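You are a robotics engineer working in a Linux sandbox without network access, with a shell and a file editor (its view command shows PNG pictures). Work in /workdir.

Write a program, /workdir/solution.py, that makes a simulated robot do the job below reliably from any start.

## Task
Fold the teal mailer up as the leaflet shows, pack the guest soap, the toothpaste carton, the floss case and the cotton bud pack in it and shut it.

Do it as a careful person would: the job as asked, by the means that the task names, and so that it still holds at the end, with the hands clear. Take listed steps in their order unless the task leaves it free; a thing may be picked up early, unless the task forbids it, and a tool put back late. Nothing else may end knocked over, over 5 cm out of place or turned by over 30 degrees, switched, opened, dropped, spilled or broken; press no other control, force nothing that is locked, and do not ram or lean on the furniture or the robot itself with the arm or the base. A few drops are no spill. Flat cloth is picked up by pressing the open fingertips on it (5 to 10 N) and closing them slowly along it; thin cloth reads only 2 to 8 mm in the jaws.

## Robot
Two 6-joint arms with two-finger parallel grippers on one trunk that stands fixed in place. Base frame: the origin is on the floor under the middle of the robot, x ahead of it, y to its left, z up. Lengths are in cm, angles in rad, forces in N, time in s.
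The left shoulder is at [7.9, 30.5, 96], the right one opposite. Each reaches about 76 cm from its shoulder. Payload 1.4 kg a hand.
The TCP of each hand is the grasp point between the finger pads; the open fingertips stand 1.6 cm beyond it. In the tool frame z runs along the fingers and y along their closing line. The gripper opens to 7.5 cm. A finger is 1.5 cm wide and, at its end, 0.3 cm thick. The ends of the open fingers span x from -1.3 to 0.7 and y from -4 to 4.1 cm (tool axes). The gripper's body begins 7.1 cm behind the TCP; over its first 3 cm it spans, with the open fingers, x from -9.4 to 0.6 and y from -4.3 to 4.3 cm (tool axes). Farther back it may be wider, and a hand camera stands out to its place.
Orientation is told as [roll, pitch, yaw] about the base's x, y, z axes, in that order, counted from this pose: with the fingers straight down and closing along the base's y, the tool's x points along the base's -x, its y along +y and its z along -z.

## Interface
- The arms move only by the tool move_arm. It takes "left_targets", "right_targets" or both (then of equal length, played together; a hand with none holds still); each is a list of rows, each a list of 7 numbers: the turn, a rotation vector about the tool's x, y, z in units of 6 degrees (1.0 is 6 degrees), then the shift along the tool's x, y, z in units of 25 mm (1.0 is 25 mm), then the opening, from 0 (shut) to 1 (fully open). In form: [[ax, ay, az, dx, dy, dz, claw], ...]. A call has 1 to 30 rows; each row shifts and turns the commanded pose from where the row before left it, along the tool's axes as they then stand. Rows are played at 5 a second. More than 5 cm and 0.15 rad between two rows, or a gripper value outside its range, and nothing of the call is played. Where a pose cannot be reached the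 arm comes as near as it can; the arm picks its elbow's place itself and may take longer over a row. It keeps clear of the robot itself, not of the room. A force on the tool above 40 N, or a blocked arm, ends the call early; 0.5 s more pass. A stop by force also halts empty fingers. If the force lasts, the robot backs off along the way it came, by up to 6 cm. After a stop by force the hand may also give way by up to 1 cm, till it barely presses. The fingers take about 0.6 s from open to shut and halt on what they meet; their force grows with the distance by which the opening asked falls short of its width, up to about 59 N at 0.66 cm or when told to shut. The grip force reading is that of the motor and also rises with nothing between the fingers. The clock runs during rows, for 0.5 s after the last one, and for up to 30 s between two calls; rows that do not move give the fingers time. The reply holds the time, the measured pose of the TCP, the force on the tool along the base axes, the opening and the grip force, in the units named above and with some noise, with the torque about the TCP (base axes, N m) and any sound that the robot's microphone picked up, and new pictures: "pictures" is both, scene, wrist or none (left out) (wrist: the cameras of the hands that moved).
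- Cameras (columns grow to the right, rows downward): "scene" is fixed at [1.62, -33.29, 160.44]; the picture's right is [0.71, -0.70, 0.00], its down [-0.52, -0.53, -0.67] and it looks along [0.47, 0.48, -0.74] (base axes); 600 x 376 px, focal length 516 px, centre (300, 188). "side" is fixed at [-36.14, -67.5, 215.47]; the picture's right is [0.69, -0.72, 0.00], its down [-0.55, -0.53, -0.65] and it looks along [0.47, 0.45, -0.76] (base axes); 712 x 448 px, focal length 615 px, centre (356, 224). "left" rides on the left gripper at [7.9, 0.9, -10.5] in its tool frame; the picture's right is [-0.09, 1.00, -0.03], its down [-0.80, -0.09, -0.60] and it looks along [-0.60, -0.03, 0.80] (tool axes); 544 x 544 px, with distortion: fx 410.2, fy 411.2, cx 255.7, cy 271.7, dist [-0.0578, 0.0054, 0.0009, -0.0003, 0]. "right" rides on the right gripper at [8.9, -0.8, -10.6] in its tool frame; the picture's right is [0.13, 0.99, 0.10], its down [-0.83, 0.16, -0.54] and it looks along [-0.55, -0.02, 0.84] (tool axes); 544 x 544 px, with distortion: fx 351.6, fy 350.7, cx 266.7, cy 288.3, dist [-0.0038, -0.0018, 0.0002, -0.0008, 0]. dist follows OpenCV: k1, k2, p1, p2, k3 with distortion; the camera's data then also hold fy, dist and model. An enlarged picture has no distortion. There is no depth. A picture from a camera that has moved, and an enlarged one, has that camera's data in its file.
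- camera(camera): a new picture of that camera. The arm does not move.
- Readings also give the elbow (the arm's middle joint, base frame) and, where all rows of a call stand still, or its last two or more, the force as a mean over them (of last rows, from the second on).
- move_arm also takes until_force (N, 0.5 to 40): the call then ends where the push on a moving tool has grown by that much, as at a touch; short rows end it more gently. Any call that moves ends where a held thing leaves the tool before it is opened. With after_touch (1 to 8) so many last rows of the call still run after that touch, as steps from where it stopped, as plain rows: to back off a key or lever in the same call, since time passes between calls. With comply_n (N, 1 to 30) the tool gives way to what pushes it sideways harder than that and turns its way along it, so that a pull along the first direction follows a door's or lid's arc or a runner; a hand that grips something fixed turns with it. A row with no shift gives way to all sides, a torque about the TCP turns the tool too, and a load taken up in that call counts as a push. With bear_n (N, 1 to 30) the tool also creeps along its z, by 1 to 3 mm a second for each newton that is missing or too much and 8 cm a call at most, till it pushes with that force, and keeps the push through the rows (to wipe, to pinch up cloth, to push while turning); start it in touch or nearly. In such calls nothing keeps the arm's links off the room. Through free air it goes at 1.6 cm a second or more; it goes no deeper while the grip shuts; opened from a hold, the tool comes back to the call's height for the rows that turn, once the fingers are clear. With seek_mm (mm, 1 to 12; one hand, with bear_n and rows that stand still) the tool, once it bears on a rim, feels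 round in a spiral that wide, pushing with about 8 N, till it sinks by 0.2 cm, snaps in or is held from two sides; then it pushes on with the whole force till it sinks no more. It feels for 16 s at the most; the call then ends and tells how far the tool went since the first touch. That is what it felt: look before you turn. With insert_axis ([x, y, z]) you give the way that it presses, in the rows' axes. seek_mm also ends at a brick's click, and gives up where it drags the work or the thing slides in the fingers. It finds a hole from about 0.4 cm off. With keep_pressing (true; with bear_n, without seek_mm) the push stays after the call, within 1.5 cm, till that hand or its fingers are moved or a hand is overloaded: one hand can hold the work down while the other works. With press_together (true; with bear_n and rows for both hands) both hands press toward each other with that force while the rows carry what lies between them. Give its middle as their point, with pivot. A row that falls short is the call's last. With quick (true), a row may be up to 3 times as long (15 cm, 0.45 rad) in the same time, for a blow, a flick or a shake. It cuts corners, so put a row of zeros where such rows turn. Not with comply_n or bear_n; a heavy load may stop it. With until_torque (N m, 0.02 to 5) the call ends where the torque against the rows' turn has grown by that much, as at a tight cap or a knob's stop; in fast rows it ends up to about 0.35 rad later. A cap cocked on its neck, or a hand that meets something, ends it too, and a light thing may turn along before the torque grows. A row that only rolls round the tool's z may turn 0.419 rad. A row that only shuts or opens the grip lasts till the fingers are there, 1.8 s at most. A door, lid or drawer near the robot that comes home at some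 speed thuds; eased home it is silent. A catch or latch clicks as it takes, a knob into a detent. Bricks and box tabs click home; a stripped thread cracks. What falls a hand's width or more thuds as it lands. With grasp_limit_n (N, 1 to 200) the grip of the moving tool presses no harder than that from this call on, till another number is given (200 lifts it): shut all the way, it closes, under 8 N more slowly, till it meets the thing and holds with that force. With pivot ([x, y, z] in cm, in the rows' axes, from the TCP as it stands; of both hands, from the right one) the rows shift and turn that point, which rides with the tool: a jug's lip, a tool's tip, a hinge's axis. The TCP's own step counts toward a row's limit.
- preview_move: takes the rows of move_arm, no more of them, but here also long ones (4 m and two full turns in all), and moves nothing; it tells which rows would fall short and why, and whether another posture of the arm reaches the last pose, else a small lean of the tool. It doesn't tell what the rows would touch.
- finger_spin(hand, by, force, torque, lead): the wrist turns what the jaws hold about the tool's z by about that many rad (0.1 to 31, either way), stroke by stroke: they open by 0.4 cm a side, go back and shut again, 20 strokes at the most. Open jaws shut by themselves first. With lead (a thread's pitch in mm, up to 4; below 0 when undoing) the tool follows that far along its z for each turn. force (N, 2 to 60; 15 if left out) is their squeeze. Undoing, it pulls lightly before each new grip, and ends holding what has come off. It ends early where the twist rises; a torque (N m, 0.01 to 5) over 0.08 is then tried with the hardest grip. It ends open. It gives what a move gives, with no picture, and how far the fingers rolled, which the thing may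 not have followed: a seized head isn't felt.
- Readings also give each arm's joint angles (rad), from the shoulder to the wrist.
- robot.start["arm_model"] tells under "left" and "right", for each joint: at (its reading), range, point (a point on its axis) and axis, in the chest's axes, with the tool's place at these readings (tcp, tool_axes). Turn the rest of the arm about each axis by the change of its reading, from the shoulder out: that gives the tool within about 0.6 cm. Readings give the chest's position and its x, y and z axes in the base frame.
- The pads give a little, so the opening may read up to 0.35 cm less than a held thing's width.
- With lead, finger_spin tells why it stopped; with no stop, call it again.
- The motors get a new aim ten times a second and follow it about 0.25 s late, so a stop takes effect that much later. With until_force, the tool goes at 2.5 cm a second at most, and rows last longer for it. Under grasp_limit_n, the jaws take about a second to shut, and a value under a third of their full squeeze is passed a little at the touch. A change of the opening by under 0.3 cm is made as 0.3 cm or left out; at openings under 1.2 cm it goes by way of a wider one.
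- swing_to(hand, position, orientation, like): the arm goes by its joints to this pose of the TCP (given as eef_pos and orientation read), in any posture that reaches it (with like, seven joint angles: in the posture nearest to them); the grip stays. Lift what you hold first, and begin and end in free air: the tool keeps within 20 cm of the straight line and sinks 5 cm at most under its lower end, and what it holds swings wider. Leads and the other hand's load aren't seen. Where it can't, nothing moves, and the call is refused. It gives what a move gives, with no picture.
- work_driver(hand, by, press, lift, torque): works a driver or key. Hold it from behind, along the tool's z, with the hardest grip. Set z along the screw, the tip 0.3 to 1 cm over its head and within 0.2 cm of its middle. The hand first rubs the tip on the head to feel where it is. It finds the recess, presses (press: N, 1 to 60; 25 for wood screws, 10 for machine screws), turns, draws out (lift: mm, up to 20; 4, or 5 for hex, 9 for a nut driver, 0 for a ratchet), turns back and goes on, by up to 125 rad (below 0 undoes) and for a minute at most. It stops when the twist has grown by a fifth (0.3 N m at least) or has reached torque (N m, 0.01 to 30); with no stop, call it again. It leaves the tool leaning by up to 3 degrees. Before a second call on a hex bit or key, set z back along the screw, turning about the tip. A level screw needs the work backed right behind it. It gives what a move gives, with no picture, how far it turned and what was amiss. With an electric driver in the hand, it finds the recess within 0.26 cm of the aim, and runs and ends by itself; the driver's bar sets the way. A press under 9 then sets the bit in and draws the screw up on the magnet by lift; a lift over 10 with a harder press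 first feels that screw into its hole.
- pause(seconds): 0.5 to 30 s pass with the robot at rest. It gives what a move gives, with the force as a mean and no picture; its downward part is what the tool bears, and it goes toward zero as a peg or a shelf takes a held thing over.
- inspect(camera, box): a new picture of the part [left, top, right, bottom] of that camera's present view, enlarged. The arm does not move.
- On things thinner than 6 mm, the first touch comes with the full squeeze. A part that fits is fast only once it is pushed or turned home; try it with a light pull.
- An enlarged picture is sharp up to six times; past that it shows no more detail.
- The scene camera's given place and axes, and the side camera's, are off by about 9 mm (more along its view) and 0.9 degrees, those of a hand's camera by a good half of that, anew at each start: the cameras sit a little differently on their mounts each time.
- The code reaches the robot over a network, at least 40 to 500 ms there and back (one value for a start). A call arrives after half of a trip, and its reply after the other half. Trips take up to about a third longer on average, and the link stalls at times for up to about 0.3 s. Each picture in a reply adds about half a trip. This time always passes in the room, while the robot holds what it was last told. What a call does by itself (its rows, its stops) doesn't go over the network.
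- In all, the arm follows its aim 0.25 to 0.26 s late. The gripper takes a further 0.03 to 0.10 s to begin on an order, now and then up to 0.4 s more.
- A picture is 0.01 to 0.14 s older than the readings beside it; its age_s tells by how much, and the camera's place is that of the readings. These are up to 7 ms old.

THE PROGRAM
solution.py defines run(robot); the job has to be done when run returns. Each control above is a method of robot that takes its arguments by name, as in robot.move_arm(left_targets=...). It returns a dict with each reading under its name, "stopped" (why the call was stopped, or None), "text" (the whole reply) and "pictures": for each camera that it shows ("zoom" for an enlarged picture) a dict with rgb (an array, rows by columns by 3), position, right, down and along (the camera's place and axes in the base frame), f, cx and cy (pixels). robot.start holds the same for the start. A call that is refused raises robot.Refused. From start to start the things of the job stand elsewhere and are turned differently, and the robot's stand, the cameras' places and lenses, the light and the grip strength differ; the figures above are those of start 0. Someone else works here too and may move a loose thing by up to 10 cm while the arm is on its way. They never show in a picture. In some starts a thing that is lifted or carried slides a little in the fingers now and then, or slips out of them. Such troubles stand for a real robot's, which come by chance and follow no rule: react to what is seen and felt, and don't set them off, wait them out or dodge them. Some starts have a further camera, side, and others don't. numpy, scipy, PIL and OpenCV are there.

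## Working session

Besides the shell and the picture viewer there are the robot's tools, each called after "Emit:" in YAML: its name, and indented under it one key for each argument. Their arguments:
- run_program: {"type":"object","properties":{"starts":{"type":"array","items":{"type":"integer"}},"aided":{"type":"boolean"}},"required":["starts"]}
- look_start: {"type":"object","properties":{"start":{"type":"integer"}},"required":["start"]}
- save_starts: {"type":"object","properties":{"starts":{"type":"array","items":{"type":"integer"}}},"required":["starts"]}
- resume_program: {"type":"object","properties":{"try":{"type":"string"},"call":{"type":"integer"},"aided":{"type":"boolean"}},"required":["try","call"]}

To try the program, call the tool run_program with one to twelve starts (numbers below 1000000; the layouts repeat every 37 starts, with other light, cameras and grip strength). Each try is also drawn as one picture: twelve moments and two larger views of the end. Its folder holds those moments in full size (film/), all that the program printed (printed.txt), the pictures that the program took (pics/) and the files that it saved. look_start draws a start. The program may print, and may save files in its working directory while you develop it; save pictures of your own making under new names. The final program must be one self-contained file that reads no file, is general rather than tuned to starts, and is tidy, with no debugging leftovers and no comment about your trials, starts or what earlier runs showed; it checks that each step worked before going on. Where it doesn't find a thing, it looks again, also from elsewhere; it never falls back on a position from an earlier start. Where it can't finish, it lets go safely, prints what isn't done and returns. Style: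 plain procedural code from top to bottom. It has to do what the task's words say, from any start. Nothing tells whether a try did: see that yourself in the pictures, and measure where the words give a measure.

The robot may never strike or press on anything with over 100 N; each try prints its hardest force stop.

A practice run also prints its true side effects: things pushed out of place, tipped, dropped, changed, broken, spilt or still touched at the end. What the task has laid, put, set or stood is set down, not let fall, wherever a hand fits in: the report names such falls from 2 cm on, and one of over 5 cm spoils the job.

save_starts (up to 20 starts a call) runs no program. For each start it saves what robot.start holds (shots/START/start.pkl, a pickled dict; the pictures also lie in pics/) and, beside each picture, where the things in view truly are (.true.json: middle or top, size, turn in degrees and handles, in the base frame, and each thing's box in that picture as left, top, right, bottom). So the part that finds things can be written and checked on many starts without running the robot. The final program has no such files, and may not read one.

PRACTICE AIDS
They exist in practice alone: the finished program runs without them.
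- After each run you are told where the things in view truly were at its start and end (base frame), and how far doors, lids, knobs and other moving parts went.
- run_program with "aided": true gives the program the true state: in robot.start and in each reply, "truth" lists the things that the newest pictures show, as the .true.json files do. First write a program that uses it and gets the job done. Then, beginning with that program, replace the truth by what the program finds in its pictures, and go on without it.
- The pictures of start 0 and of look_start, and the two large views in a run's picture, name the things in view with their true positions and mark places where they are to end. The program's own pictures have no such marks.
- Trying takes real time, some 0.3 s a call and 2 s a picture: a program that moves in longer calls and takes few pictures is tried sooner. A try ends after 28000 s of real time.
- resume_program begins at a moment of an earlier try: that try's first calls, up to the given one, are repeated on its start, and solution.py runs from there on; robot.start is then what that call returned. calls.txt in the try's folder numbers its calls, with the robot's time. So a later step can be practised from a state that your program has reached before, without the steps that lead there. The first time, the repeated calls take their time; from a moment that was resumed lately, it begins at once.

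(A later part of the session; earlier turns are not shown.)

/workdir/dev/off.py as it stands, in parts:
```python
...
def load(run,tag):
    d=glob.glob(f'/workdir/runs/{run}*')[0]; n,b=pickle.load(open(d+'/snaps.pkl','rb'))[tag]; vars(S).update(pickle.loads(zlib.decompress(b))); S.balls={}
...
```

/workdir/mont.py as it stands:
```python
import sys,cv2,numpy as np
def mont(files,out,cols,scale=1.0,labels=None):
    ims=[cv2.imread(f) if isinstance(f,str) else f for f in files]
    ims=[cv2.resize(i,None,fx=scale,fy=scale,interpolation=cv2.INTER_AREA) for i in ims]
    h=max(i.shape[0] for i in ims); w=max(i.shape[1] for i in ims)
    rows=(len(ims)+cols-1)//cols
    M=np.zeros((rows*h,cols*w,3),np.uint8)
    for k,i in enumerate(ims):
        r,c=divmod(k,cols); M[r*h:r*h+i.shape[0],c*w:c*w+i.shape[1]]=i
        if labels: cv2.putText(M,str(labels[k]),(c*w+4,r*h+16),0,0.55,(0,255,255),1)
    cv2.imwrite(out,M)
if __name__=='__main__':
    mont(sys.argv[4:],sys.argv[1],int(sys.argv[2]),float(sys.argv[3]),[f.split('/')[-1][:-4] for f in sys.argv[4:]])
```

```bash
cd /workdir && cat src/60_calib.py src/70_touch.py
```

```text
# ---------------------------------------------------------------- the flat blank as a calibration target

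def shift_scores(image, inside, outside, shifts):
    return (sample(image, inside[None] + shifts[:, None]) - sample(image, outside[None] + shifts[:, None])).sum(1)


def fit_blank(picture, camera, blocked, search):
    """Pose of a camera in the flat blank's frame, refined from a guess that may be some pixels off, and its covariance."""
    r, g, _ = cv2.split(smooth(picture["rgb"], 0.7))
    teal, along = teal_mask(picture["rgb"]), np.cross(UP, BLANK_OUT)
    if (teal & ~blocked).sum() < 800:
        return None
    level = np.median((g - r)[teal])
    if search:
        vote = cv2.GaussianBlur(np.where(blocked, 0, np.where(teal, 1, -1)).astype(np.float32), (0, 0), 2)
        shifts = np.array([(a, b) for a in range(-search, search + 1, 4) for b in range(-search, search + 1, 4)])
        guesses = []
        for roll in (-6, -3, 0, 3, 6):
            rolled = camera @ pose(turn(UP, roll))
            uv, n = edge_normals(picture, rolled, BLANK[::2], along[::2], BLANK_OUT[::2])
            scores = shift_scores(vote, uv - 7 * n, uv + 7 * n, shifts)
            du, dv = shifts[scores.argmax()] / picture["f"]
            guesses.append((scores.max(), rolled @ pose(rot([dv, -du, 0]))))
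        camera = max(guesses, key=lambda guess: guess[0])[1]
    guess, prior = camera, np.diag([0.3] * 3 + [120.0] * 3)
    for reach in (16, 12, 8, 6, 4, 3, 3):
        uv, n = edge_normals(picture, camera, BLANK, along, BLANK_OUT)
        found, fall = find_steps(g - r, uv, n, reach)
        seen = ~hidden(blocked, found) & (apply(inv(camera), BLANK)[:, 2] > 3)
        k = seen & (fall > 0.2 * level)
        if k.sum() < 40:
            return None
        for _ in range(3):
            miss = np.sum((project(picture, camera, BLANK[k]) - found[k]) * n[k], 1)
            J = np.array([np.sum((project(picture, camera @ nudge(e), BLANK[k]) - found[k]) * n[k], 1) - miss
                          for e in np.eye(6) * 1e-4]).T / 1e-4
            weight = 1 / (1 + (5 * miss / reach) ** 2)
            information = J.T @ (J * weight[:, None]) + prior
            camera = camera @ nudge(-np.linalg.solve(information, J.T @ (weight * miss) + prior @ offset(inv(guess) @ camera)))
    good = (np.abs(miss) < 0.8).sum()
    if good < 40 or good < 0.55 * seen.sum():
        return None
    return camera, 0.5 * np.linalg.inv(information), good


def top_view(picture, camera, image, height, corner, size, cell):
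    """An image of a camera as it lies on a level plane; x runs along the rows, y along the columns."""
    x, y = np.meshgrid(corner[0] + cell * np.arange(size[0]), corner[1] + cell * np.arange(size[1]), indexing="ij")
    uv = project(picture, camera, np.stack([x, y, np.full_like(x, height)], -1)).astype(np.float32)
    return cv2.remap(image, uv[..., 0], uv[..., 1], cv2.INTER_LINEAR)


def search_blank(picture, camera, height):
    """Rough pose of the flat blank in a picture of a fixed camera."""
    cell, corner, half = 0.6, np.array([-20.0, -85.0]), 56
    vote = top_view(picture, camera, np.where(teal_mask(picture["rgb"]), 1, -0.6).astype(np.float32), height, corner, (230, 284), cell)
    best = -np.inf, None
    for yaw in range(0, 360, 3):
        shape = np.zeros((2 * half + 1, 2 * half + 1), np.uint8)
        for panel in PANELS.values():
            cv2.fillPoly(shape, [np.round((panel.outline @ turn(UP, yaw)[:2, :2].T)[:, ::-1] / cell + half).astype(np.int32)], 1)
        halo = cv2.dilate(shape, np.ones((9, 9), np.uint8))
        scores = cv2.matchTemplate(vote, 2.0 * shape.astype(np.float32) - halo, cv2.TM_CCORR)
        if scores.max() > best[0]:
            x, y = corner + cell * (np.array(np.unravel_index(scores.argmax(), scores.shape)) + half)
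            best = scores.max(), upright(x, y, height, yaw)
    return best[1]


def finger_edges():
    """Points on the open fingertips' outline as the hand's camera sees it, with the edges' directions."""
    points, along, outward = [], [], []
    for s in (1, -1):
        corners = np.array([(0.55, s * 4.39, -1.0), (0.55, s * 3.97, 1.6), (0.55, s * 3.75, 1.6), (-0.7, s * 3.75, 1.6), (-3.1, s * 3.75, -1.0)])
        for a, b, out, places in zip(corners, corners[1:], ((0, s, 0), (1, 0, 1), (0, -s, 0), (0, -s, 0)),
                                     (np.linspace(0.3, 0.92, 8), np.linspace(0.25, 0.65, 5), np.linspace(0.25, 0.85, 5), np.linspace(0.1, 0.6, 4))):
            points += [a + t * (b - a) for t in places]
            along += [unit(b - a)] * len(places)
            outward += [unit(out)] * len(places)
    return np.array(points), np.array(along), np.array(outward)


def find_fingertips(arm, pictures):
    """Match the open fingertips' outline, which stays dark in all of a hand's pictures."""
    gray = smooth(np.max([p["rgb"].max(2) for p in pictures], 0), 0.6)
    points, along, outward = finger_edges()
    uv, normals = edge_normals(pictures[0], arm.seat, points, along, outward)
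    shifts = np.array([(a, b) for a in range(-45, 46) for b in range(-45, 46)], float)
    dark = -np.log(np.minimum(gray, 2.2 * np.median(sample(gray, uv + (0, 70) - 12 * normals))) + 5)
    found, fall = np.zeros_like(uv), np.zeros(len(uv))
    for finger in (points[:, 1] > 0, points[:, 1] < 0):
        u, n = uv[finger], normals[finger]
        shift = shifts[shift_scores(dark, u - 2 * n, u + 2 * n, shifts).argmax()]
        found[finger], fall[finger] = find_steps(-gray, u + shift, n, 3)
    arm.tips = points[fall > 4], found[fall > 4], normals[fall > 4]


def arm_misfit(arm, error, places):
    """How badly a set of errors explains what the hand's camera saw."""
    seat = arm.seat @ nudge(error[16:])
    misfit = [(error - ERROR_MEAN) / ERROR_SPREAD]
    for view in arm.views:
        predicted = inv(places[view.place]) @ true_pose(arm, view.joints, error, view.load) @ seat
        misfit.append(view.weight @ offset(inv(view.camera) @ predicted))
    if arm.tips is not None:
        points, found, normals = arm.tips
        misfit.append(np.sum((project(arm.lens, seat, points) - found) * normals, 1))
    return np.concatenate(misfit)


def calibrate():
    """Fit both arms' errors, the table's height and each place at which the blank was seen."""
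    count, size = len(S.places), len(ERROR_MEAN)
    before = np.array([(T[0, 3], T[1, 3], yaw_of(T)) for T in S.places])

    def unpack(x):
        return [upright(a, b, x[-1], yaw) for a, b, yaw in x[2 * size:-1].reshape(count, 3)]

    def misfit(x):
        places = unpack(x)
        return np.concatenate([arm_misfit(S.arm[hand], x[i * size:(i + 1) * size], places) for i, hand in enumerate(HANDS)]
                              + [(x[2 * size:-1] - before.ravel()) / 5, [(x[-1] - S.rough_height) / 1.0]])

    x = np.concatenate([S.arm[hand].error for hand in HANDS] + [before.ravel(), [S.places[-1][2, 3]]])
    scale = np.concatenate([ERROR_SPREAD, ERROR_SPREAD, np.ones(3 * count + 1)])
    for robust in (False, True):
        x = least_squares(misfit, x, x_scale=scale, loss="soft_l1" if robust else "linear", f_scale=2.0, max_nfev=5).x
    for i, hand in enumerate(HANDS):
        S.arm[hand].error = x[i * size:(i + 1) * size]
    S.places = unpack(x)
    S.box, S.table = S.places[-1], x[-1] - HALF
    for fixed in S.fixed.values():
        if fixed.in_blank is not None:
            fixed.pose = S.places[fixed.place] @ fixed.in_blank


def hand_camera(hand):
    arm = S.arm[hand]
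    return where(hand) @ arm.seat @ nudge(arm.error[16:])


def shoot(name):
    return call("camera", camera=name)["pictures"][name]


def view_blank(hand, search):
    """Take a picture of the flat blank with a hand's camera and keep what it tells of the arm."""
    arm, picture = S.arm[hand], shoot(hand)
    blocked = cover(picture, arm.seat, hand_hulls(width(hand)), 16)
    fit = fit_blank(picture, inv(S.places[-1]) @ hand_camera(hand), blocked, search)
    if fit is not None:
        joints = motor_angles(hand)
        covariance = fit[1] + np.diag([0.06 ** 2] * 3 + [math.radians(0.12) ** 2] * 3)
        arm.views.append(SimpleNamespace(camera=fit[0], weight=np.linalg.cholesky(np.linalg.inv(covariance)).T,
                                         joints=joints, load=gravity_load(arm, joints), place=len(S.places) - 1))
    return picture


def park_joints(hand):
    side = S.arm[hand].side
    return posture(hand, tool((30, 44 * side, 97), 20 * side))[0]


def park(*hands, grip=1.0):
    swing({hand: park_joints(hand) for hand in hands}, {hand: grip for hand in hands})


def find_blank():
    """Find the flat blank in the fixed cameras, which also tells how these truly stand."""
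    found = []
    for name, fixed in S.fixed.items():
        picture = shoot(name)
        fixed.picture = picture
        guess = search_blank(picture, fixed.pose, S.rough_height)
        fit = fit_blank(picture, inv(guess) @ fixed.pose, np.zeros(picture["rgb"].shape[:2], bool), 0)
        if fit is not None:
            fixed.in_blank, fixed.place = fit[0], len(S.places)
            found.append((fit[2], guess))
    if not found:
        return False
    S.places.append(max(found, key=lambda f: f[0])[1])
    S.box = S.places[-1]
    return True


def viewing_postures(hand, count, rng):
    """Varied postures from which a hand's camera sees much of the blank."""
    arm, centre, candidates = S.arm[hand], apply(S.box, (0, 6, 0)), []
    bearing = math.degrees(math.atan2(centre[1] - arm.points[0][1], centre[0] - arm.points[0][0]))
    border_points = apply(S.box, BLANK[::4])
    for _ in range(1500):
        R = tool((0, 0, 0), bearing + rng.uniform(-95, 95), rng.uniform(0, 50), bearing + rng.uniform(-110, 110))[:3, :3]
        eye = centre + np.r_[rng.uniform(-9, 9, 2), 0] - rng.uniform(26, 46) * (R @ unit([-0.35, 0, 0.94]))
        T = pose(R, eye - R @ arm.seat[:3, 3])
        uv = project(arm.lens, T @ arm.seat, border_points)
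        visible = np.mean((uv.min(1) > 10) & (uv[:, 0] < 534) & (uv[:, 1] < 290))
        if T[2, 3] > centre[2] + 11 and 22 < T[0, 3] < 50 and T[1, 3] * arm.side > -12 and visible > 0.5:
            q, room = posture(hand, T)
            if room > 0.1:
                candidates.append(q)
                if len(candidates) >= 8 * count:
                    break
    chosen = []
    while candidates and len(chosen) < count:
        known = chosen + [view.joints for view in arm.views] or [arm.aim_joints]
        chosen.append(candidates.pop(int(np.argmax([min(np.linalg.norm((q - k) * (2, 1, 1, 1, 1, 0.6)) for k in known) for q in candidates]))))
    ordered = [arm.aim_joints]
    while chosen:
        ordered.append(chosen.pop(int(np.argmin([np.abs(q - ordered[-1]).max() for q in chosen]))))
    return ordered[1:]


def survey(count):
    """Look at the flat blank from several postures of each arm, and calibrate the arms on it."""
    rng = np.random.default_rng(len(S.places))
    for hand in HANDS:
        arm, pictures = S.arm[hand], []
        for q in viewing_postures(hand, count, rng):
            swing({hand: q}, {hand: 1.0}, rest=2)
            pictures.append(view_blank(hand, 24 if arm.tips is not None else 56))
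        if arm.tips is None and pictures:
            find_fingertips(arm, pictures)
        park(hand)
    calibrate()


def begin(robot):
    start = robot.start
    S.robot, S.reply, S.halt, S.balls = robot, start, None, {}
    S.arm = {hand: new_arm(start, hand) for hand in HANDS}
    for hand, arm in S.arm.items():
        arm.lens = start["pictures"][hand]
        arm.seat = inv(arm.aim) @ camera_pose(arm.lens)
    S.fixed = {name: SimpleNamespace(pose=camera_pose(picture), stated=camera_pose(picture), in_blank=None)
               for name, picture in start["pictures"].items() if name not in HANDS}
    S.places, S.rough_height, S.angles = [], 74.0, {}


# ---------------------------------------------------------------- working on the mailer with a fingertip

CREASE_MOMENT = 1.0  # N cm that a centimetre of crease resists with


def at(x, y, z):
    """The point at x, y of the mailer's frame and z above the table."""
    return apply(S.box, (x, y, z - HALF))


def bearing_of(v):
    return math.degrees(math.atan2(v[1], v[0]))


def stance(facing, lean=0.0, toward=0.0):
    """A tool's axes, with the headings counted in the mailer's frame."""
    return S.box[:3, :3] @ tool((0, 0, 0), facing, lean, toward)[:3, :3]


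def flat_on(hand, place, push, lean):
    """A tool's axes with the flat of its fingers toward a push, leaning into it."""
    toward = bearing_of(push)
    return tool(place, toward + 90 * np.sign(wrap(bearing_of(place - S.arm[hand].points[0]) - toward)), lean, toward)[:3, :3]


def placed(R, place, point=TIP):
    return pose(R, place - R @ point)


def tip_of(hand, point=TIP):
    return apply(where(hand), point)


class Hinge:
    """A place on a panel's crease, and directions about it."""

    def __init__(self, name, along=0.0):
        panel = PANELS[name]
        parent = panel_poses(S.box, S.angles)[panel.parent]
        axis = np.abs(cross(UP, panel.way))
        self.centre = apply(parent, panel.crease + along * axis)
        self.flat, self.normal = parent[:3, :3] @ panel.way, parent[:3, 2]
        self.length = ((panel.outline - panel.crease[:2]) @ panel.way[:2]).max()
        self.moment = CREASE_MOMENT * np.ptp(panel.outline @ axis[:2])

    def out(self, angle):
        return math.cos(math.radians(angle)) * self.flat + math.sin(math.radians(angle)) * self.normal

    def spot(self, angle, radius, inside=-0.35):
        return self.centre + radius * self.out(angle) + inside * self.out(angle + 90)

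    def polar(self, place, low=-90):
        a, b = (place - self.centre) @ self.flat, (place - self.centre) @ self.normal
        return math.hypot(a, b), (math.degrees(math.atan2(b, a)) - low) % 360 + low


def span(begin, end, step=12.0):
    return np.linspace(begin, end, 1 + max(1, math.ceil(abs(end - begin) / step)))[1:]


def pin(hand, R, place, force):
    """Hold the mailer down with shut fingertips."""
    T = placed(R, place)
    reach(hand, shifted(T, UP), 0.0)
    go(hand, T, bearing_on(hand, T, -force * UP), pace=0.8)
    S.pin = SimpleNamespace(hand=hand, pose=T, force=force)


def braced(push):
    """The aim of the pinning hand that takes its share of a sideways push."""
    return bearing_on(S.pin.hand, S.pin.pose, -S.pin.force * UP - 0.5 * push * (1, 1, 0))


def unpin():
    hand, T = S.pin.hand, where(S.pin.hand)
    go(hand, bearing_on(hand, T, -0.6 * S.pin.force * UP), bearing_on(hand, T, -4 * UP), shifted(T, 1.5 * UP), pace=3.5)
    withdraw(hand, 5)


def prise_once(hand, hinge, length, push, top, creases=1):
    """Press a pad against a flat panel's edge and lift it by friction. Tells whether it got to the angle top."""
    R = flat_on(hand, hinge.spot(0, length), -hinge.flat, 11)
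    pad = np.array([TIP[0], 3.8 * np.sign(R[:, 1] @ hinge.flat), TIP[2]])

    def aim(place, force):
        return bearing_on(hand, placed(R, place, pad), force, pad)

    edge = hinge.spot(0, length, -HALF)
    reach(hand, placed(R, edge + 1.3 * hinge.flat + UP, pad), 1.0, 3)
    go(hand, aim(edge + 1.3 * hinge.flat, -3 * UP), aim(edge, -3 * UP - 3 * hinge.flat), pace=0.4, rest=1)
    length = min(length + 0.3, hinge.polar(tip_of(hand, pad))[0])
    follow({hand: [aim(hinge.spot(0, length, -HALF), -3 * UP - push * hinge.flat)], S.pin.hand: [braced(-push * hinge.flat)]}, pace=0.6)
    angle, extra, held = 0.0, 0.0, True
    for _ in range(25):
        lift = hinge.moment / length * np.interp(angle / creases, (0, 13, 25), (0.6, 1.35, 1.1)) + extra
        go(hand, aim(hinge.spot(angle + 4, length, 0), lift * hinge.out(angle + 90) - push * hinge.out(angle + 2)), pace=0.25)
        before, (radius, angle) = angle, hinge.polar(tip_of(hand, pad))
        held = radius > 0.9 * length - 0.6
        extra += np.clip(0.15 * (3.5 - (angle - before)), -0.8, 0.6) * 6 / length
        if angle > top or not held:
            break
    print('   prise', _, round(angle), round(radius, 1), round(extra, 1))
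    lowered = [aim(hinge.spot(a, length, 0), -hinge.out(a)) for a in span(angle, 0.4 * angle)] if held else []
    follow({hand: lowered + [placed(R, hinge.spot(0.4 * angle, length, 0) + 2 * hinge.flat + UP * (not held), pad)],
            S.pin.hand: [braced(0 * UP)]}, pace=0.8)
    withdraw(hand, 3)
    return held


def pushing(hand, hinge, R, angle, radius, share, inside=-0.35, steep=0.0):
    """The aim of a fingertip that bears on a panel's outer face with a share of what its crease resists with."""
    place = hinge.spot(angle, radius, inside)
    r, a = hinge.polar(place)
    return bearing_on(hand, placed(R, place), share * hinge.moment / r * (hinge.out(a + 90) - steep * hinge.out(a)))


def pushed_angle(hand, hinge, inside=-0.35):
    radius, angle = hinge.polar(tip_of(hand))
    return angle - math.degrees(math.asin(np.clip(inside / radius, -1, 1)))


def slip_under(hand, hinge, R, angle, length):
    """Slide the shut fingertips under a panel's raised edge."""
    height = max(0.0, (length - 2) * math.sin(math.radians(angle)) - 1.0)
    edge, down = length * math.cos(math.radians(angle)), 2.5 * (height == 0) * UP
    reach(hand, placed(R, hinge.spot(0, edge + 1.4, height + 1)), 0.0, 2)
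    go(hand, *[bearing_on(hand, placed(R, hinge.spot(0, r, height)), -down) for r in (edge + 1.4, edge - 1.6)], pace=0.5)


def press_on(hand, hinge, R, angle, goal, radius, share, most, inside=-0.35, steep=0.0):
    """Bear harder on a panel until it has come to an angle."""
    for _ in range(12):
        now = pushed_angle(hand, hinge, inside)
        print('   press', round(share, 1), round(now), np.round(hinge.polar(tip_of(hand))[0], 1))
        if now > goal - 1.5 or share >= most:
            break
        share = min(most, share + np.clip(0.06 * (goal - now), 0.2, 0.6))
        go(hand, pushing(hand, hinge, R, max(angle, now), radius, share, inside, steep), pace=0.7, rest=1)


def push_round(hand, hinge, axes, begin, end, radius, inside=-0.35, wait=0.0, steep=0.0):
    """Turn a panel with a fingertip on its outer face, and let it spring back. axes(angle) are the tool's axes."""
    def aim(angle, share):
        place = hinge.spot(angle, radius, inside)
        r, a = hinge.polar(place)
        return bearing_on(hand, placed(axes(angle), place), share * hinge.moment / r * (hinge.out(a + 90) - steep * hinge.out(a)))

    go(hand, aim(begin, 0), aim(begin + 4, 0.5), *[aim(a, 1.1) for a in span(begin + 4, end)], pace=max(0.7, radius / 10), rest=1)
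    lead = end
    for _ in range(3):
        short = wrap(hinge.polar(hinge.spot(end, radius, inside))[1] - hinge.polar(tip_of(hand))[1])
        print('   short', round(short), np.round(hinge.polar(tip_of(hand)), 1), S.box[:3, :3].T @ S.reply[hand + '_ft_force'])
        if short < 3:
            break
        lead += min(short, 12)
        go(hand, aim(lead, 1.1), pace=0.7, rest=1)
    if wait:
        call("pause", seconds=wait)
    look('over')
    go(hand, *[aim(a, 0) for a in span(end, 0.5 * end - 14)], pace=max(1.2, radius / 7))
```

```bash
cd /workdir && cat src/90_dev.py dev/lib.py dev/off.py; for f in 16 19 21 22 23; do echo "## x$f"; cat dev/x$f.py; done
```

```text
# ---------------------------------------------------------------- dev harness
import pickle, base64, zlib, traceback, os
np.set_printoptions(precision=2, suppress=True, linewidth=200)
DEV = SimpleNamespace(n=0, log=[], snaps={})
SHORT = {'front wall': 'front', 'back wall': 'back', 'tuck flap': 'flap', 'lid': 'lid'}
for _s in ('left ', 'right '):
    SHORT.update({_s + a: _s + b for a, b in (('front ear', 'front ear'), ('back ear', 'back ear'), ('outer wall', 'outer'), ('wall top', 'rim'), ('inner wall', 'inner'), ('lid wing', 'wing'))})
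def _slim(o):
    if isinstance(o, dict): return {k: (np.zeros(v.shape, np.uint8) if k == 'rgb' else _slim(v)) for k, v in o.items()}
    if isinstance(o, SimpleNamespace): return SimpleNamespace(**_slim(vars(o)))
    if isinstance(o, list): return [_slim(v) for v in o]
    return o
def state(): return _slim({k: v for k, v in vars(S).items() if k != 'robot'})
def call(name, **arguments):
    DEV.n += 1
    reply = getattr(S.robot, name)(**arguments)
    if "left_eef_pos" in reply:
        S.reply, S.balls = reply, {}
        if reply['stopped'] or any('reach' in k for k in reply): print('  !!', DEV.n, reply['stopped'], [str(reply[k])[:200] for k in reply if 'reach' in k])
        extra = [f'{k}: {reply[k]}' for k in reply if any(w in k for w in ('sound', 'hear', 'microphone'))]
        if extra: print('  ~~', DEV.n, extra)
    e = dict(n=DEV.n, name=name, reply=reply if not reply.get('pictures') else dict(reply), last={k: v for k, v in S.reply.items() if k != 'pictures'}, aim={h: a.aim_joints for h, a in S.arm.items()})
    if reply.get('pictures'):
        e['state'] = {k: v for k, v in state().items() if k != 'reply'}
        e['reply']['pictures'] = {c: dict(p, rgb=None, png=cv2.imencode('.png', p['rgb'])[1]) for c, p in reply['pictures'].items()}
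    DEV.log.append(e); DEV.last = reply
    return reply
def mark(tag):
    DEV.snaps[tag] = (DEV.n, zlib.compress(pickle.dumps(state())))
    print(f'== {tag}: call {DEV.n} t={S.reply["time_s"]}')
def truth(r=None):
    r = r or DEV.last
    t = r.get('truth') or []
    m = [x for x in t if x['name'] == 'teal mailer']
    return (m[0] if m else None), {SHORT[x['name'][12:]]: x['now'] for x in t if 'now' in x}
def peek(tag='', cam='scene', at=None, size=26, only=None):
    if cam in S.fixed:
        fx = S.fixed[cam]; p = fx.picture; H, W = p['rgb'].shape[:2]
        c = apply(S.box, (0, 3, 3) if at is None else at)
        u = project(p, fx.pose, c); r = p['f'] * size / np.linalg.norm(c - fx.pose[:3, 3])
        box = [int(max(0, u[0] - r)), int(max(0, u[1] - r * H / W)), int(min(W, u[0] + r)), int(min(H, u[1] + r * H / W))]
        r = call('inspect', camera=cam, box=box)
    else: r = call('camera', camera=cam)
    m, a = truth(r); DEV.log[-1]['tag'] = tag
    print(f'[{DEV.n}] {tag}', m and (m['centre'], m['yaw'], m['tilt']), {k: v for k, v in a.items() if abs(v) > 1.5 or k in (only or ())})
    return m, a
def show(hand, tag=''):
    T, A = where(hand), aimed(hand); t = apply(T, TIP)
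    print(f'   {tag} {hand[0]} tip', apply(inv(S.box), t) + [0, 0, HALF], 'lag', S.box[:3, :3].T @ (t - apply(A, TIP)), np.degrees(rotvec(T[:3, :3] @ A[:3, :3].T)), 'F', S.box[:3, :3].T @ S.reply[hand + '_ft_force'], 'w', width(hand))
def run(robot):
    try:
        if RESUME:
            DEV.n = RESUME[0]; vars(S).update(pickle.loads(zlib.decompress(base64.b64decode(RESUME[1])))); S.robot = robot
            if 'left_eef_pos' in robot.start: S.reply = robot.start
            DEV.last = robot.start
            S.balls = {}
            if not hasattr(S, 'angles'): S.angles = {}
        main(robot)
    except Exception:
        print(traceback.format_exc()[-1500:])
    finally:
        pickle.dump(DEV.log, open('log.pkl', 'wb')); pickle.dump(DEV.snaps, open('snaps.pkl', 'wb'))
def P(x, y, z): return apply(S.box, (x, y, z - HALF))
def V(x, y, z): return S.box[:3, :3] @ np.array([x, y, z], float)
def mt(x, y, z, facing, lean=0, toward=0, point=TIP):
    y0 = yaw_of(S.box); return tool(P(x, y, z), facing + y0, lean, toward + y0, point)
def cheat(tag='', at=None, size=22, cam=None, only=None):
    cam = cam or max(S.fixed, key=lambda c: seen_share(c, apply(S.box, (0, 3, 3) if at is None else at)))
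    m, a = peek(tag, cam, at, size, only)
    if m:
        if not hasattr(S, 'gauge'): S.gauge = S.box[:3, 3] - m['centre']
        S.box = upright(m['centre'][0] + S.gauge[0], m['centre'][1] + S.gauge[1], S.box[2, 3], m['yaw'])
    S.angles.update(a); return a
def seen_share(c, X):
    b = np.vstack([arm_balls(h, S.arm[h].aim_joints, S.arm[h].grip) for h in HANDS]); e = S.fixed[c].pose[:3, 3]
    pts = X + np.array([(i, j, 0) for i in (-8, 0, 8) for j in (-8, 0, 8)]); d = pts - e; d /= np.linalg.norm(d, axis=1)[:, None]
    v = b[:, :3] - e; t = v @ d.T
    return (np.sqrt(np.maximum((v * v).sum(1)[:, None] - t * t, 0)) > b[:, 3:]).all(0).sum()
def clear(hand, tag=''):
    arm = S.arm[hand]; q = motor_angles(hand); b = arm_balls(hand, q, arm.grip)
    g = panel_gaps(b[2 * len(FINGER_BALLS):], panel_poses(S.box, S.angles)); k = min(g, key=g.get)
    print(f'   {tag} {hand[0]} body-{k} {g[k]:.1f} mate {gaps(hand, q, arm.grip)[1]:.1f} room {solve(arm, aimed(hand), q)[1]:.2f}')
def look(tag='', at=None, size=22): return cheat(tag, at, size)
def force(hand): return S.box[:3, :3].T @ S.reply[hand + '_ft_force']
def prise(hand, name, along, push, top, length=None, watch=None):
    for _ in range(4):
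        hinge = Hinge(name, along)
        prise_once(hand, hinge, length or hinge.length, push, top); look('prised')
        if sum(S.angles.get(n, 0) for n in watch or [name]) > 9: return
    raise Failed('prise')
def fold_up(hand, name, along, end, wait=0, lean=48):
    hinge = Hinge(name, along); L = hinge.length; R = flat_on(hand, hinge.spot(0, 4), -hinge.flat, lean)
    a0 = S.angles[name]; z = max(0.5, (L - 1.7) * math.sin(math.radians(a0)) - 0.5)
    reach(hand, placed(R, hinge.spot(0, L + 1.2, z)), 0.0, 2); go(hand, placed(R, hinge.spot(0, L - 0.7, z)), pace=0.8)
    push_round(hand, hinge, lambda a: R, a0, end, L - 1.7, wait=wait); withdraw(hand, 4); look(name)
def carry(target):
    for _ in range(4):
        if abs(wrap(yaw_of(target) - yaw_of(S.box))) < 7 and np.linalg.norm((target[:3, 3] - S.box[:3, 3])[:2]) < 2.5: return
        best = None
        for hand in HANDS:
            for sign in (1, -1):
                hinge = Hinge('flap', 0); a = S.angles['flap']; z, y = -hinge.out(a), sign * hinge.out(a + 90)
                G = placed(np.c_[cross(y, z), y, z], hinge.spot(a, 2.8, 0)); rel = inv(S.box) @ G
                q, room = posture(hand, G @ pose(p=(0, 0, -5))); share = 0
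                if room < 0.1 or gaps(hand, q, 0.5)[4] < 0.5: continue
                for t in np.linspace(0, 1, 11):
                    q, room = solve(S.arm[hand], blend(S.box, target, t) @ rel, q)
                    if room < 0.15 or gaps(hand, q, 0)[4] < 0.5: break
                    share = t
                print('   option', hand, sign, share)
                if best is None or share > best[0]: best = share, hand, rel
        share, hand, rel = best
        park(other(hand)); reach(hand, S.box @ rel, 0.5); set_grip(hand, 0.0, grasp_limit_n=20); print('w', width(hand))
        way = [blend(S.box, target, t) for t in np.linspace(0, share, 9)]
        go(hand, *[shifted(T @ rel, 0.6 * UP) for T in way], way[-1] @ rel, pace=1.2, rest=2); S.box = way[-1]
        set_grip(hand, 0.5, grasp_limit_n=200); withdraw(hand); look('carried')
def side_stance(s, facing, lean, toward):
    return stance(90 + s * (facing - 90), lean, 90 + s * (toward - 90))
def ear(hand, s, which, end=160, wait=2):
    name = ('right ' if s > 0 else 'left ') + which + ' ear'; a0 = S.angles.get(name, 0)
    if which == 'back':
        hinge, r = Hinge(name, 7.6), 4.5
        axes = lambda a: side_stance(s, *[np.interp(a, (0, 160), v) for v in ((90, 140), (50, 40), (180, 105))])
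    else:
        hinge, r = Hinge(name, -7.6), 4.5
        axes = lambda a: side_stance(s, *[np.interp(a, (0, 160), v) for v in ((170, 165), (40, 28), (145, 200))])
    reach(hand, placed(axes(a0), hinge.spot(a0, r, -2.0)), 0.0, 4)
    push_round(hand, hinge, axes, a0 - 5, end, r, -0.55, wait=wait); withdraw(hand, 5); look(name, at=(s * 9, 0, 3), size=14)
def roll_step(hand, s, phi, y=-0.5, r=4.0):
    """pose, opening"""
    e = lambda a: np.array([s * math.cos(math.radians(a)), 0, math.sin(math.radians(a))])
    alpha = min(90, phi - 18); beta = np.interp(phi - alpha, (18, 110, 180), (12, 80, 90))
    p = np.array([s * 10.33, y, 0]) + 6.09 * e(alpha) + 0.68 * e(alpha + beta) + r * e(phi) - HALF * e(phi + 90)
    lean = np.interp(phi, (110, 180, 225, 262), (48, 32, 16, 0)); fwd = np.interp(phi, (60, 150, 230), (0, 18, 25))
    R = S.box[:3, :3] @ turn((0, 1, 0), s * lean) @ tool((0, 0, 0), 90, fwd, 90)[:3, :3]
    gap = max(0, 10.48 + np.interp(phi, (110, 130, 165, 190), (-2, 0.9, 0.9, 0)) - s * p[0]) / math.cos(math.radians(lean)) if phi > 110 else 0
    point = np.array([TIP[0], s * gap / 2, TIP[2]])
    force = np.interp(phi, (100, 115), (1.4, 3.0)) * e(phi + 90) + np.interp(phi, (180, 225, 270), (0, 5, 8)) * e(180)
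    return bearing_on(hand, placed(R, apply(S.box, p), point), S.box[:3, :3] @ force, point), min(1, gap / 7.5), point
def roll(hand, s, a, b):
    steps = [roll_step(hand, s, phi) for phi in span(a, b, 8)]
    go(hand, *[x[0] for x in steps], grip=[x[1] for x in steps], pace=0.8, rest=1)
    print('   phi', b, 'pad', apply(inv(S.box), tip_of(hand, steps[-1][2])), 'F', force(hand), 'w', width(hand))
def slide_under(hand, hinge, length, depth, R):
    point = TIP
    reach(hand, placed(R, hinge.spot(0, length + 1.3, 1.0)), 0.0, 2)
    go(hand, *[bearing_on(hand, placed(R, hinge.spot(0, r, 0)), -f * UP - g * hinge.flat) for r, f, g in ((length + 1.3, 2.5, 0), (length, 2.5, 2), (length - depth, 0.5, 3))], pace=0.5, rest=1)
    print('   under', np.round(hinge.polar(tip_of(hand)), 1), force(hand))
def lift_edge(hand, name, along, push, creases=1):
    for _ in range(4):
        hinge = Hinge(name, along)
        prise_once(hand, hinge, hinge.length, push, 27 if S.angles.get(name, 0) < 2 else 36); look('prised')
        if S.angles.get(name, 0) > 7: return
import sys,glob,pickle,zlib,itertools
RESUME=None
exec(''.join(open(f).read() for f in sorted(glob.glob('/workdir/src/*.py')))+open('/workdir/dev/lib.py').read())
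def load(run,tag):
    d=glob.glob(f'/workdir/runs/{run}*')[0]; n,b=pickle.load(open(d+'/snaps.pkl','rb'))[tag]; vars(S).update(pickle.loads(zlib.decompress(b))); S.balls={}
def score(hand,T,states,skip=('floor',),grip=0.0,mate=None):
    q,room=posture(hand,T)
    if room<0: return -9,room,''
    b=arm_balls(hand,q,grip); best=(99,'')
    nf=2*len(FINGER_BALLS)
    for a in states:
        P_=panel_poses(S.box,a)
        g=panel_gaps(b[:-6],{k:v for k,v in P_.items() if k not in skip}); g.update({k+'*':v for k,v in panel_gaps(b[nf:-6],{k:v for k,v in P_.items() if k in skip}).items()})
        k=min(g,key=g.get)
        if g[k]<best[0]: best=(g[k],k)
    t=(b[nf:,2]-b[nf:,3]).min()-S.table
    if t<best[0]: best=(t,'table')
    t=body_gap(b[:-6])
    if t<best[0]: best=(t,'trunk')
    if mate is not None:
        t=min(ball_gap(b,m) for m in mate)
        if t<best[0]: best=(t,'mate')
    return best[0],room,best[1]
def search(hand,tips,states,skip=('floor',),facings=range(0,360,20),leans=(0,15,25,35,45),towards=range(0,360,30),top=8,**k):
    out=[]
    for tip in tips:
        for f in facings:
            for l in leans:
                for t in (towards if l else (0,)):
                    g,room,w=score(hand,mt(*tip,f,l,t),states,skip,**k)
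                    if room>0.15: out.append((round(float(g),1),round(float(room),2),w,tip,f,l,t))
    out.sort(reverse=True)
    for o in out[:top]: print(o)
def mates(hand,poses,grip=0.0): return [arm_balls(hand,posture(hand,T)[0],grip) for T in poses]
def sc(hand,T,states,**k):
    g,r,w=score(hand,T,states,**k); return f'{g:.1f}/{r:.2f}/{w}'
def sweep(hand,name,along,radius,axes,angles,A,mate=None,extra=lambda a:{}):
    out=[]
    for a in angles:
        S.angles=dict(A); S.angles[name]=a; S.angles.update(extra(a)); h=Hinge(name,along); T=placed(axes(a),h.spot(a,radius,-0.6))
        g,r,w=score(hand,T,[S.angles],skip=(name,),mate=mate); q=posture(hand,T)[0]
        own=panel_gaps(arm_balls(hand,q,0)[:2*len(FINGER_BALLS)],panel_poses(S.box,S.angles))[name]
        out.append(f'{a}:{g:.1f}{w.replace("right ","").replace("left ","L")}/{r:.1f}/{own:.1f}')
    print(' '.join(out))
## x16
def main(robot):
    look('start'); travel('left', park_joints('left'))
    pin('right', stance(190, 35, 192), at(4.5, 0.6, 0.45), 23); clear('right')
    fold_up('left', 'front', 2, 141, wait=10); unpin(); look('front'); mark('front')
    travel('left', park_joints('left')); travel('right', park_joints('right'))
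    carry(upright(42, 0, S.box[2, 3], -90))
    travel('left', park_joints('left')); travel('right', park_joints('right'))
    look('end'); mark('C')
## x19
def main(robot):
    hand, s = 'right', 1; L = lambda t: (look(t, at=(11, 0, 4), size=12), peek(t, 'left'))
    prise_once(hand, Hinge('right rim', 0), 6.74, 10, 38, 2); look('prised', at=(17, 0, 2), size=12, ); mark('prised')
    slide_under(hand, Hinge('right outer', -0.5), 12.83, 1.6, side_stance(s, 90, 48, 180)); look('under', at=(17, 0, 2), size=12)
    a = 30
    for b in (108, 150, 185, 225, 250, 270):
        roll(hand, s, a, b); L(str(b)); a = b; mark(str(b))
    set_grip(hand, 0.0, grasp_limit_n=20); print(width(hand)); L('shut'); mark('shut')
    go(hand, where(hand)); set_grip(hand, 0.5); L('open')
## x21
def lift_edge(hand, name, along, push, creases=1):
    for _ in range(4):
        hinge = Hinge(name, along)
        prise_once(hand, hinge, hinge.length, push, 27 if S.angles.get(name, 0) < 2 else 36); look('prised')
        if S.angles.get(name, 0) > 7: return
def main(robot):
    look('start'); park('left')
    F, B = 'left', 'right'
    pin(F, stance(150, 42, 90), at(2, 15, 0.45), 23)
    lift_edge(B, 'flap', 2, 14)
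    hinge = Hinge('flap', 2); R = flat_on(B, hinge.spot(0, 4), -hinge.flat, 48); a0 = S.angles['flap']
    slip_under(B, hinge, R, a0, hinge.length)
    go(B, *[pushing(B, hinge, R, a, 4.1, 1.1) for a in span(a0, 112)], pace=0.7, rest=1); press_on(B, hinge, R, 112, 112, 4.1, 1.1, 2); look('over')
    go(B, *[pushing(B, hinge, R, a, 4.1, 0) for a in span(112, 45)], pace=1.2); look('flap')
    unpin(); mark('flap')
    pin(F, stance(180, 20, 90), at(3, -2.5, 0.45), 20); clear(F)
    b = math.radians(S.angles['flap']); hinge = Hinge('back', 3); R = flat_on(B, at(3, 24, 0), -hinge.flat, 45)
    r, h = 17.55 + 1.2 * math.cos(b) + 0.35 * math.sin(b), 1.2 * math.sin(b) - 0.35 * math.cos(b)
    go(B, placed(R, at(3, 26, 0.8)), pace=1)
    go(B, pushing(B, hinge, R, 0, r, 0, h), *[pushing(B, hinge, R, a, r, 1.1, h, 1.5) for a in span(0, 84)], pace=1.5, rest=1); look('half'); mark('half')
    go(B, *[pushing(B, hinge, R, 86, r, 1.0) for r in (17, 13, 9, 7, 5.2)], pace=1.5, rest=1); look('slid')
    go(B, *[pushing(B, hinge, R, a, 5.2, np.interp(a, (95, 110), (1.2, 2.4)), steep=0.2) for a in span(86, 136)], pace=0.7, rest=1); look('136')
    press_on(B, hinge, R, 136, 151, 5.2, 2.4, 6, steep=0.25); call('pause', seconds=20); look('over'); print(force(B))
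    go(B, *[pushing(B, hinge, R, a, 5.2, 0) for a in span(140, 70)], pace=1.2); withdraw(B); unpin(); look('back'); mark('back')
    travel(F, park_joints(F))
    pin(B, stance(185, 15, 190), at(4.5, 0.8, 0.45), 23); clear(B)
    lift_edge(F, 'front', 4, 14)
    hinge = Hinge('front', 2.5); R = flat_on(F, hinge.spot(0, 4), -hinge.flat, 48); a0 = S.angles['front']
    slip_under(F, hinge, R, a0, hinge.length)
    go(F, *[pushing(F, hinge, R, a, 4.7, 1.1) for a in span(a0, 136)], pace=0.7, rest=1); press_on(F, hinge, R, 136, 151, 4.7, 1.1, 5, steep=0.25); call('pause', seconds=20); look('over')
    go(F, *[pushing(F, hinge, R, a, 4.7, 0) for a in span(140, 70)], pace=1.2); withdraw(F); unpin(); look('front'); mark('front')
## x22
def lift_edge(hand, name, along, push, creases=1):
    for _ in range(4):
        hinge = Hinge(name, along)
        prise_once(hand, hinge, hinge.length, push, 27 if S.angles.get(name, 0) < 2 else 36); look('prised')
        if S.angles.get(name, 0) > 7: return
def main(robot):
    F, B = 'left', 'right'
    pin(F, stance(180, 32, 90), at(3, -2.5, 0.45), 20); clear(F)
    b = math.radians(S.angles['flap']); hinge = Hinge('back', 3); R = flat_on(B, at(3, 24, 0), -hinge.flat, 45)
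    r, h = 17.55 + 1.2 * math.cos(b) + 0.35 * math.sin(b), 1.2 * math.sin(b) - 0.35 * math.cos(b)
    go(B, placed(R, at(3, 26, 0.8)), pace=1)
    go(B, pushing(B, hinge, R, 0, r, 0, h), *[pushing(B, hinge, R, a, r, 1.1, h, 1.5) for a in span(0, 106)], pace=1.5, rest=1); look('half'); mark('half')
    go(B, *[pushing(B, hinge, R, a, r, 0, h) for a in span(104, 44)], pace=2.5); look('let'); a0 = S.angles['back']; hinge = Hinge('back', 3)
    axes = lambda a: flat_on(B, at(3, 12, 0), -hinge.flat, np.interp(a, (55, 100), (68, 45)))
    go(B, placed(axes(a0), hinge.spot(a0, 11, -3.5)), placed(axes(a0), hinge.spot(a0, 4.9, -0.8)), pace=1.5); look('placed')
    go(B, *[pushing(B, hinge, axes(a), a, 4.9, np.interp(a, (a0, 95, 110), (0.3, 1.2, 2.4))) for a in span(a0, 136)], pace=0.7, rest=1); look('136')
    press_on(B, hinge, R, 136, 151, 4.9, 2.4, 6, steep=0.25); call('pause', seconds=20); look('over'); print(force(B))
    go(B, *[pushing(B, hinge, R, a, 4.9, 0) for a in span(140, 70)], pace=1.2); withdraw(B); unpin(); look('back'); mark('back')
    travel(F, park_joints(F))
    pin(B, stance(185, 15, 190), at(4.5, 0.8, 0.45), 23); clear(B)
    lift_edge(F, 'front', 4, 14)
    hinge = Hinge('front', 2.5); R = flat_on(F, hinge.spot(0, 4), -hinge.flat, 48); a0 = S.angles['front']
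    slip_under(F, hinge, R, a0, hinge.length)
    go(F, *[pushing(F, hinge, R, a, 4.7, 1.1) for a in span(a0, 136)], pace=0.7, rest=1); press_on(F, hinge, R, 136, 151, 4.7, 1.1, 5, steep=0.25); call('pause', seconds=20); look('over')
    go(F, *[pushing(F, hinge, R, a, 4.7, 0) for a in span(140, 70)], pace=1.2); withdraw(F); unpin(); look('front'); mark('front')
## x23
def main(robot):
    F, B = 'left', 'right'
    travel(F, park_joints(F))
    pin(B, stance(185, 15, 190), at(4.5, 0.8, 0.45), 23); clear(B)
    lift_edge(F, 'front', 4, 14)
    hinge = Hinge('front', 2.5); R = flat_on(F, hinge.spot(0, 4), -hinge.flat, 48); a0 = S.angles['front']
    slip_under(F, hinge, R, a0, hinge.length)
    go(F, *[pushing(F, hinge, R, a, 4.7, 1.1) for a in span(a0, 136)], pace=0.7, rest=1); press_on(F, hinge, R, 136, 151, 4.7, 1.1, 5, steep=0.25); call('pause', seconds=20); look('over')
    go(F, *[pushing(F, hinge, R, a, 4.7, 0) for a in span(140, 70)], pace=1.2); withdraw(F); unpin(); look('front'); mark('front')
    travel('left', park_joints('left')); travel('right', park_joints('right'))
    carry(upright(42, 0, S.box[2, 3], -90))
    travel('left', park_joints('left')); travel('right', park_joints('right'))
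    look('end'); mark('C')
```

View /workdir/start0/pics/000_scene.png

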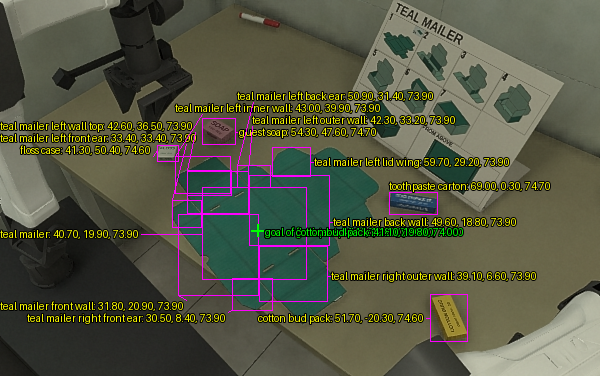

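```bash
cd /workdir && ls runs | tail -50 | tr '\n' ' '; ls runs/039*; cat dev/pics.py dev/trace.py; python3 -c "
import json
d=json.load(open('shots/0/pics/'+sorted(__import__('os').listdir('shots/0/pics'))[0])) if 0 else None
import glob
print(glob.glob('shots/0/*'),glob.glob('shots/0/pics/*'))
"; cat shots/0/pics/*scene.true.json | tr -d ' \n' | head -c 3500
```

```text
002_start0 003_start0 004_start0 005_start0 006_start0 006_start2 006_start3 007_start2 008_start2 009_start2 010_start2 011_start2 012_start2 013_start2 014_start2 015_start2 016_start12 017_start12 018_start12 019_start12 020_start12 021_start12 022_start12 023_start12 024_start12 025_start12 026_start12 027_start12 028_start12 029_start12 030_start12 031_start12 032_start12 033_start12 034_start12 035_start12 036_start12 037_start12 038_start12 039_start12 calls.txt
film
film.png
log.pkl
pics
printed.txt
snaps.pkl
solution.py
import sys,glob,pickle,cv2,numpy as np
sys.path.insert(0,'/workdir')
from mont import mont
d=sorted(glob.glob(f'/workdir/runs/{sys.argv[1]}*'))[-1]; L=pickle.load(open(d+'/log.pkl','rb'))
cols=int(sys.argv[2]) if len(sys.argv)>2 else 4; sc=float(sys.argv[3]) if len(sys.argv)>3 else 0.7
sel=[int(a) for a in sys.argv[4:]]
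ims=[];lab=[]
for e in L:
    for c,p in (e['reply'].get('pictures') or {}).items():
        if len(sel)==2 and not sel[0]<=e['n']<=sel[1]: continue
        if len(sel) not in(0,2) and e['n'] not in sel: continue
        if not sel and 'tag' not in e: continue
        im=cv2.imdecode(p['png'],1)[...,::-1].astype(np.float32); im=np.clip(im*min(2.2,215/np.percentile(im,98)),0,255).astype(np.uint8)
        ims.append(np.ascontiguousarray(im)); lab.append(f"{e['n']} {e.get('tag',c)}")
mont(ims,'/workdir/m.png',cols,sc,lab)
import sys,glob,pickle,numpy as np
exec(''.join(open(f).read() for f in sorted(glob.glob('/workdir/src/[0-8]*.py'))))
np.set_printoptions(precision=2,suppress=True,linewidth=200)
d=sorted(glob.glob(f'/workdir/runs/{sys.argv[1]}*'))[-1]; L=pickle.load(open(d+'/log.pkl','rb'))
h=sys.argv[2]; a,b=int(sys.argv[3]),int(sys.argv[4])
sts=[e for e in L if 'state' in e]
for e in L:
    if not a<=e['n']<=b or e['name']!='move_arm': continue
    st=([x for x in sts if x['n']<=e['n']] or sts)[-1 if any(x['n']<=e['n'] for x in sts) else 0]['state']; arm=st['arm'][h]; r=e['last']; B=st['box']
    q=solve_chain(arm,read_pose(r,h),np.array(r[h+'_joint angles'])[JOINTS])[0]
    T,A=true_pose(arm,q),true_pose(arm,e['aim'][h]); t=apply(T,TIP)
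    print(e['n'],r['time_s'],'tip',apply(inv(B),t)+[0,0,HALF],'lag',B[:3,:3].T@(t-apply(A,TIP)),'F',B[:3,:3].T@r[h+'_ft_force'],'w',r[h+'_gripper_width'],'dq',np.degrees(q-e['aim'][h]))
['shots/0/start.pkl', 'shots/0/pics'] ['shots/0/pics/000_scene.png', 'shots/0/pics/000_left.json', 'shots/0/pics/000_left.png', 'shots/0/pics/000_side.true.json', 'shots/0/pics/000_scene.json', 'shots/0/pics/000_scene.true.json', 'shots/0/pics/000_right.true.json', 'shots/0/pics/000_right.png', 'shots/0/pics/000_left.true.json', 'shots/0/pics/000_side.json', 'shots/0/pics/000_right.json', 'shots/0/pics/000_side.png']
{"time_s":0.0,"things":[{"name":"tealmailer","centre":[40.7,19.9,73.9],"size":[20.6,11.8,0.3],"yaw":-97.0,"tilt":0,"foot_top_z":[73.7,74.0],"box":[202,187,306,279]},{"name":"guestsoap","centre":[54.3,47.6,74.7],"size":[6.6,4.4,2.0],"yaw":-84.0,"tilt":0,"foot_top_z":[73.7,75.7],"box":[202,118,235,144]},{"name":"tealmailerinside","top":[41.1,19.8,74.0],"size":[16.2,9.1],"yaw":-97.0},{"name":"toothpastecarton","centre":[69.0,0.3,74.7],"size":[9.6,2.6,2.0],"yaw":-58.0,"tilt":0,"foot_top_z":[73.7,75.7],"box":[389,192,437,214]},{"name":"flosscase","centre":[41.3,50.4,74.6],"size":[4.2,4.2,1.7],"yaw":-47.0,"tilt":0,"foot_top_z":[73.7,75.4],"box":[157,145,178,161]},{"name":"cottonbudpack","centre":[51.7,-20.3,74.6],"size":[7.8,3.6,1.8],"yaw":56.0,"tilt":0,"foot_top_z":[73.7,75.5],"box":[430,294,467,341]},{"name":"tealmailerleftfrontear","centre":[33.4,33.4,73.9],"handles":[[34.0,35.4,73.9]],"moves":"turns","axis":[0.99,-0.12,0.0],"pivot":[32.9,30.8,73.9],"now":-0.0,"shut_open":[90.0,0.0],"box":[172,200,201,227]},{"name":"tealmailerleftwalltop","centre":[42.6,36.5,73.9],"moves":"turns","axis":[0.99,-0.12,0.0],"pivot":[42.6,36.2,73.9],"now":0.0,"shut_open":[90.0,0.0],"box":[187,170,231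,195]},{"name":"tealmailerleftouterwall","centre":[42.3,33.2,73.9],"moves":"turns","axis":[0.99,-0.12,0.0],"pivot":[41.9,30.1,73.9],"now":-0.0,"shut_open":[90.0,0.0],"box":[187,171,248,213]},{"name":"tealmailerleftinnerwall","centre":[43.0,39.9,73.9],"handles":[[43.3,42.1,73.9]],"moves":"turns","axis":[0.99,-0.12,0.0],"pivot":[42.7,36.9,73.9],"now":0.0,"shut_open":[90.0,0.0],"box":[175,156,230,193]},{"name":"tealmailerfrontwall","centre":[31.8,20.9,73.9],"moves":"turns","axis":[0.12,0.99,0.0],"pivot":[34.8,20.6,73.9],"now":0.0,"shut_open":[90.0,0.0],"box":[178,214,258,295]},{"name":"tealmailerleftbackear","centre":[50.9,31.4,73.9],"handles":[[50.8,33.5,73.9]],"moves":"turns","axis":[0.99,-0.12,0.0],"pivot":[50.8,28.7,73.9],"now":0.0,"shut_open":[90.0,0.0],"box":[237,165,270,187]},{"name":"tealmailerbackwall","centre":[49.6,18.8,73.9],"moves":"turns","axis":[-0.12,-0.99,0.0],"pivot":[46.6,19.2,73.9],"now":-0.0,"shut_open":[90.0,0.0],"box":[249,175,329,245]},{"name":"tealmailerrightfrontear","centre":[30.5,8.4,73.9],"handles":[[30.6,6.3,73.9]],"moves":"turns","axis":[-0.99,0.12,0.0],"pivot":[30.6,11.0,73.9],"now":-0.0,"shut_open":[90.0,0.0],"box":[232,278,272,310]},{"name":"tealmailerleftlidwing","centre":[59.7,29.2,73.9],"handles":[[61.2,31.2,73.9]],"moves":"turns","axis":[0.99,-0.12,0.0],"pivot":[59.2,27.0,73.9],"now":0.0,"shut_open":[90.0,0.0],"box":[272,147,310,176]},{"name":"tealmailerrightouterwall","centre":[39.1,6.6,73.9],"moves":"turns","axis":[-0.99,0.12,0.0],"pivot":[39.5,9.6,73.9],"now":-0.0,"shut_open":[90.0,0.0],"box":[259,246,327,301]}]}
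```

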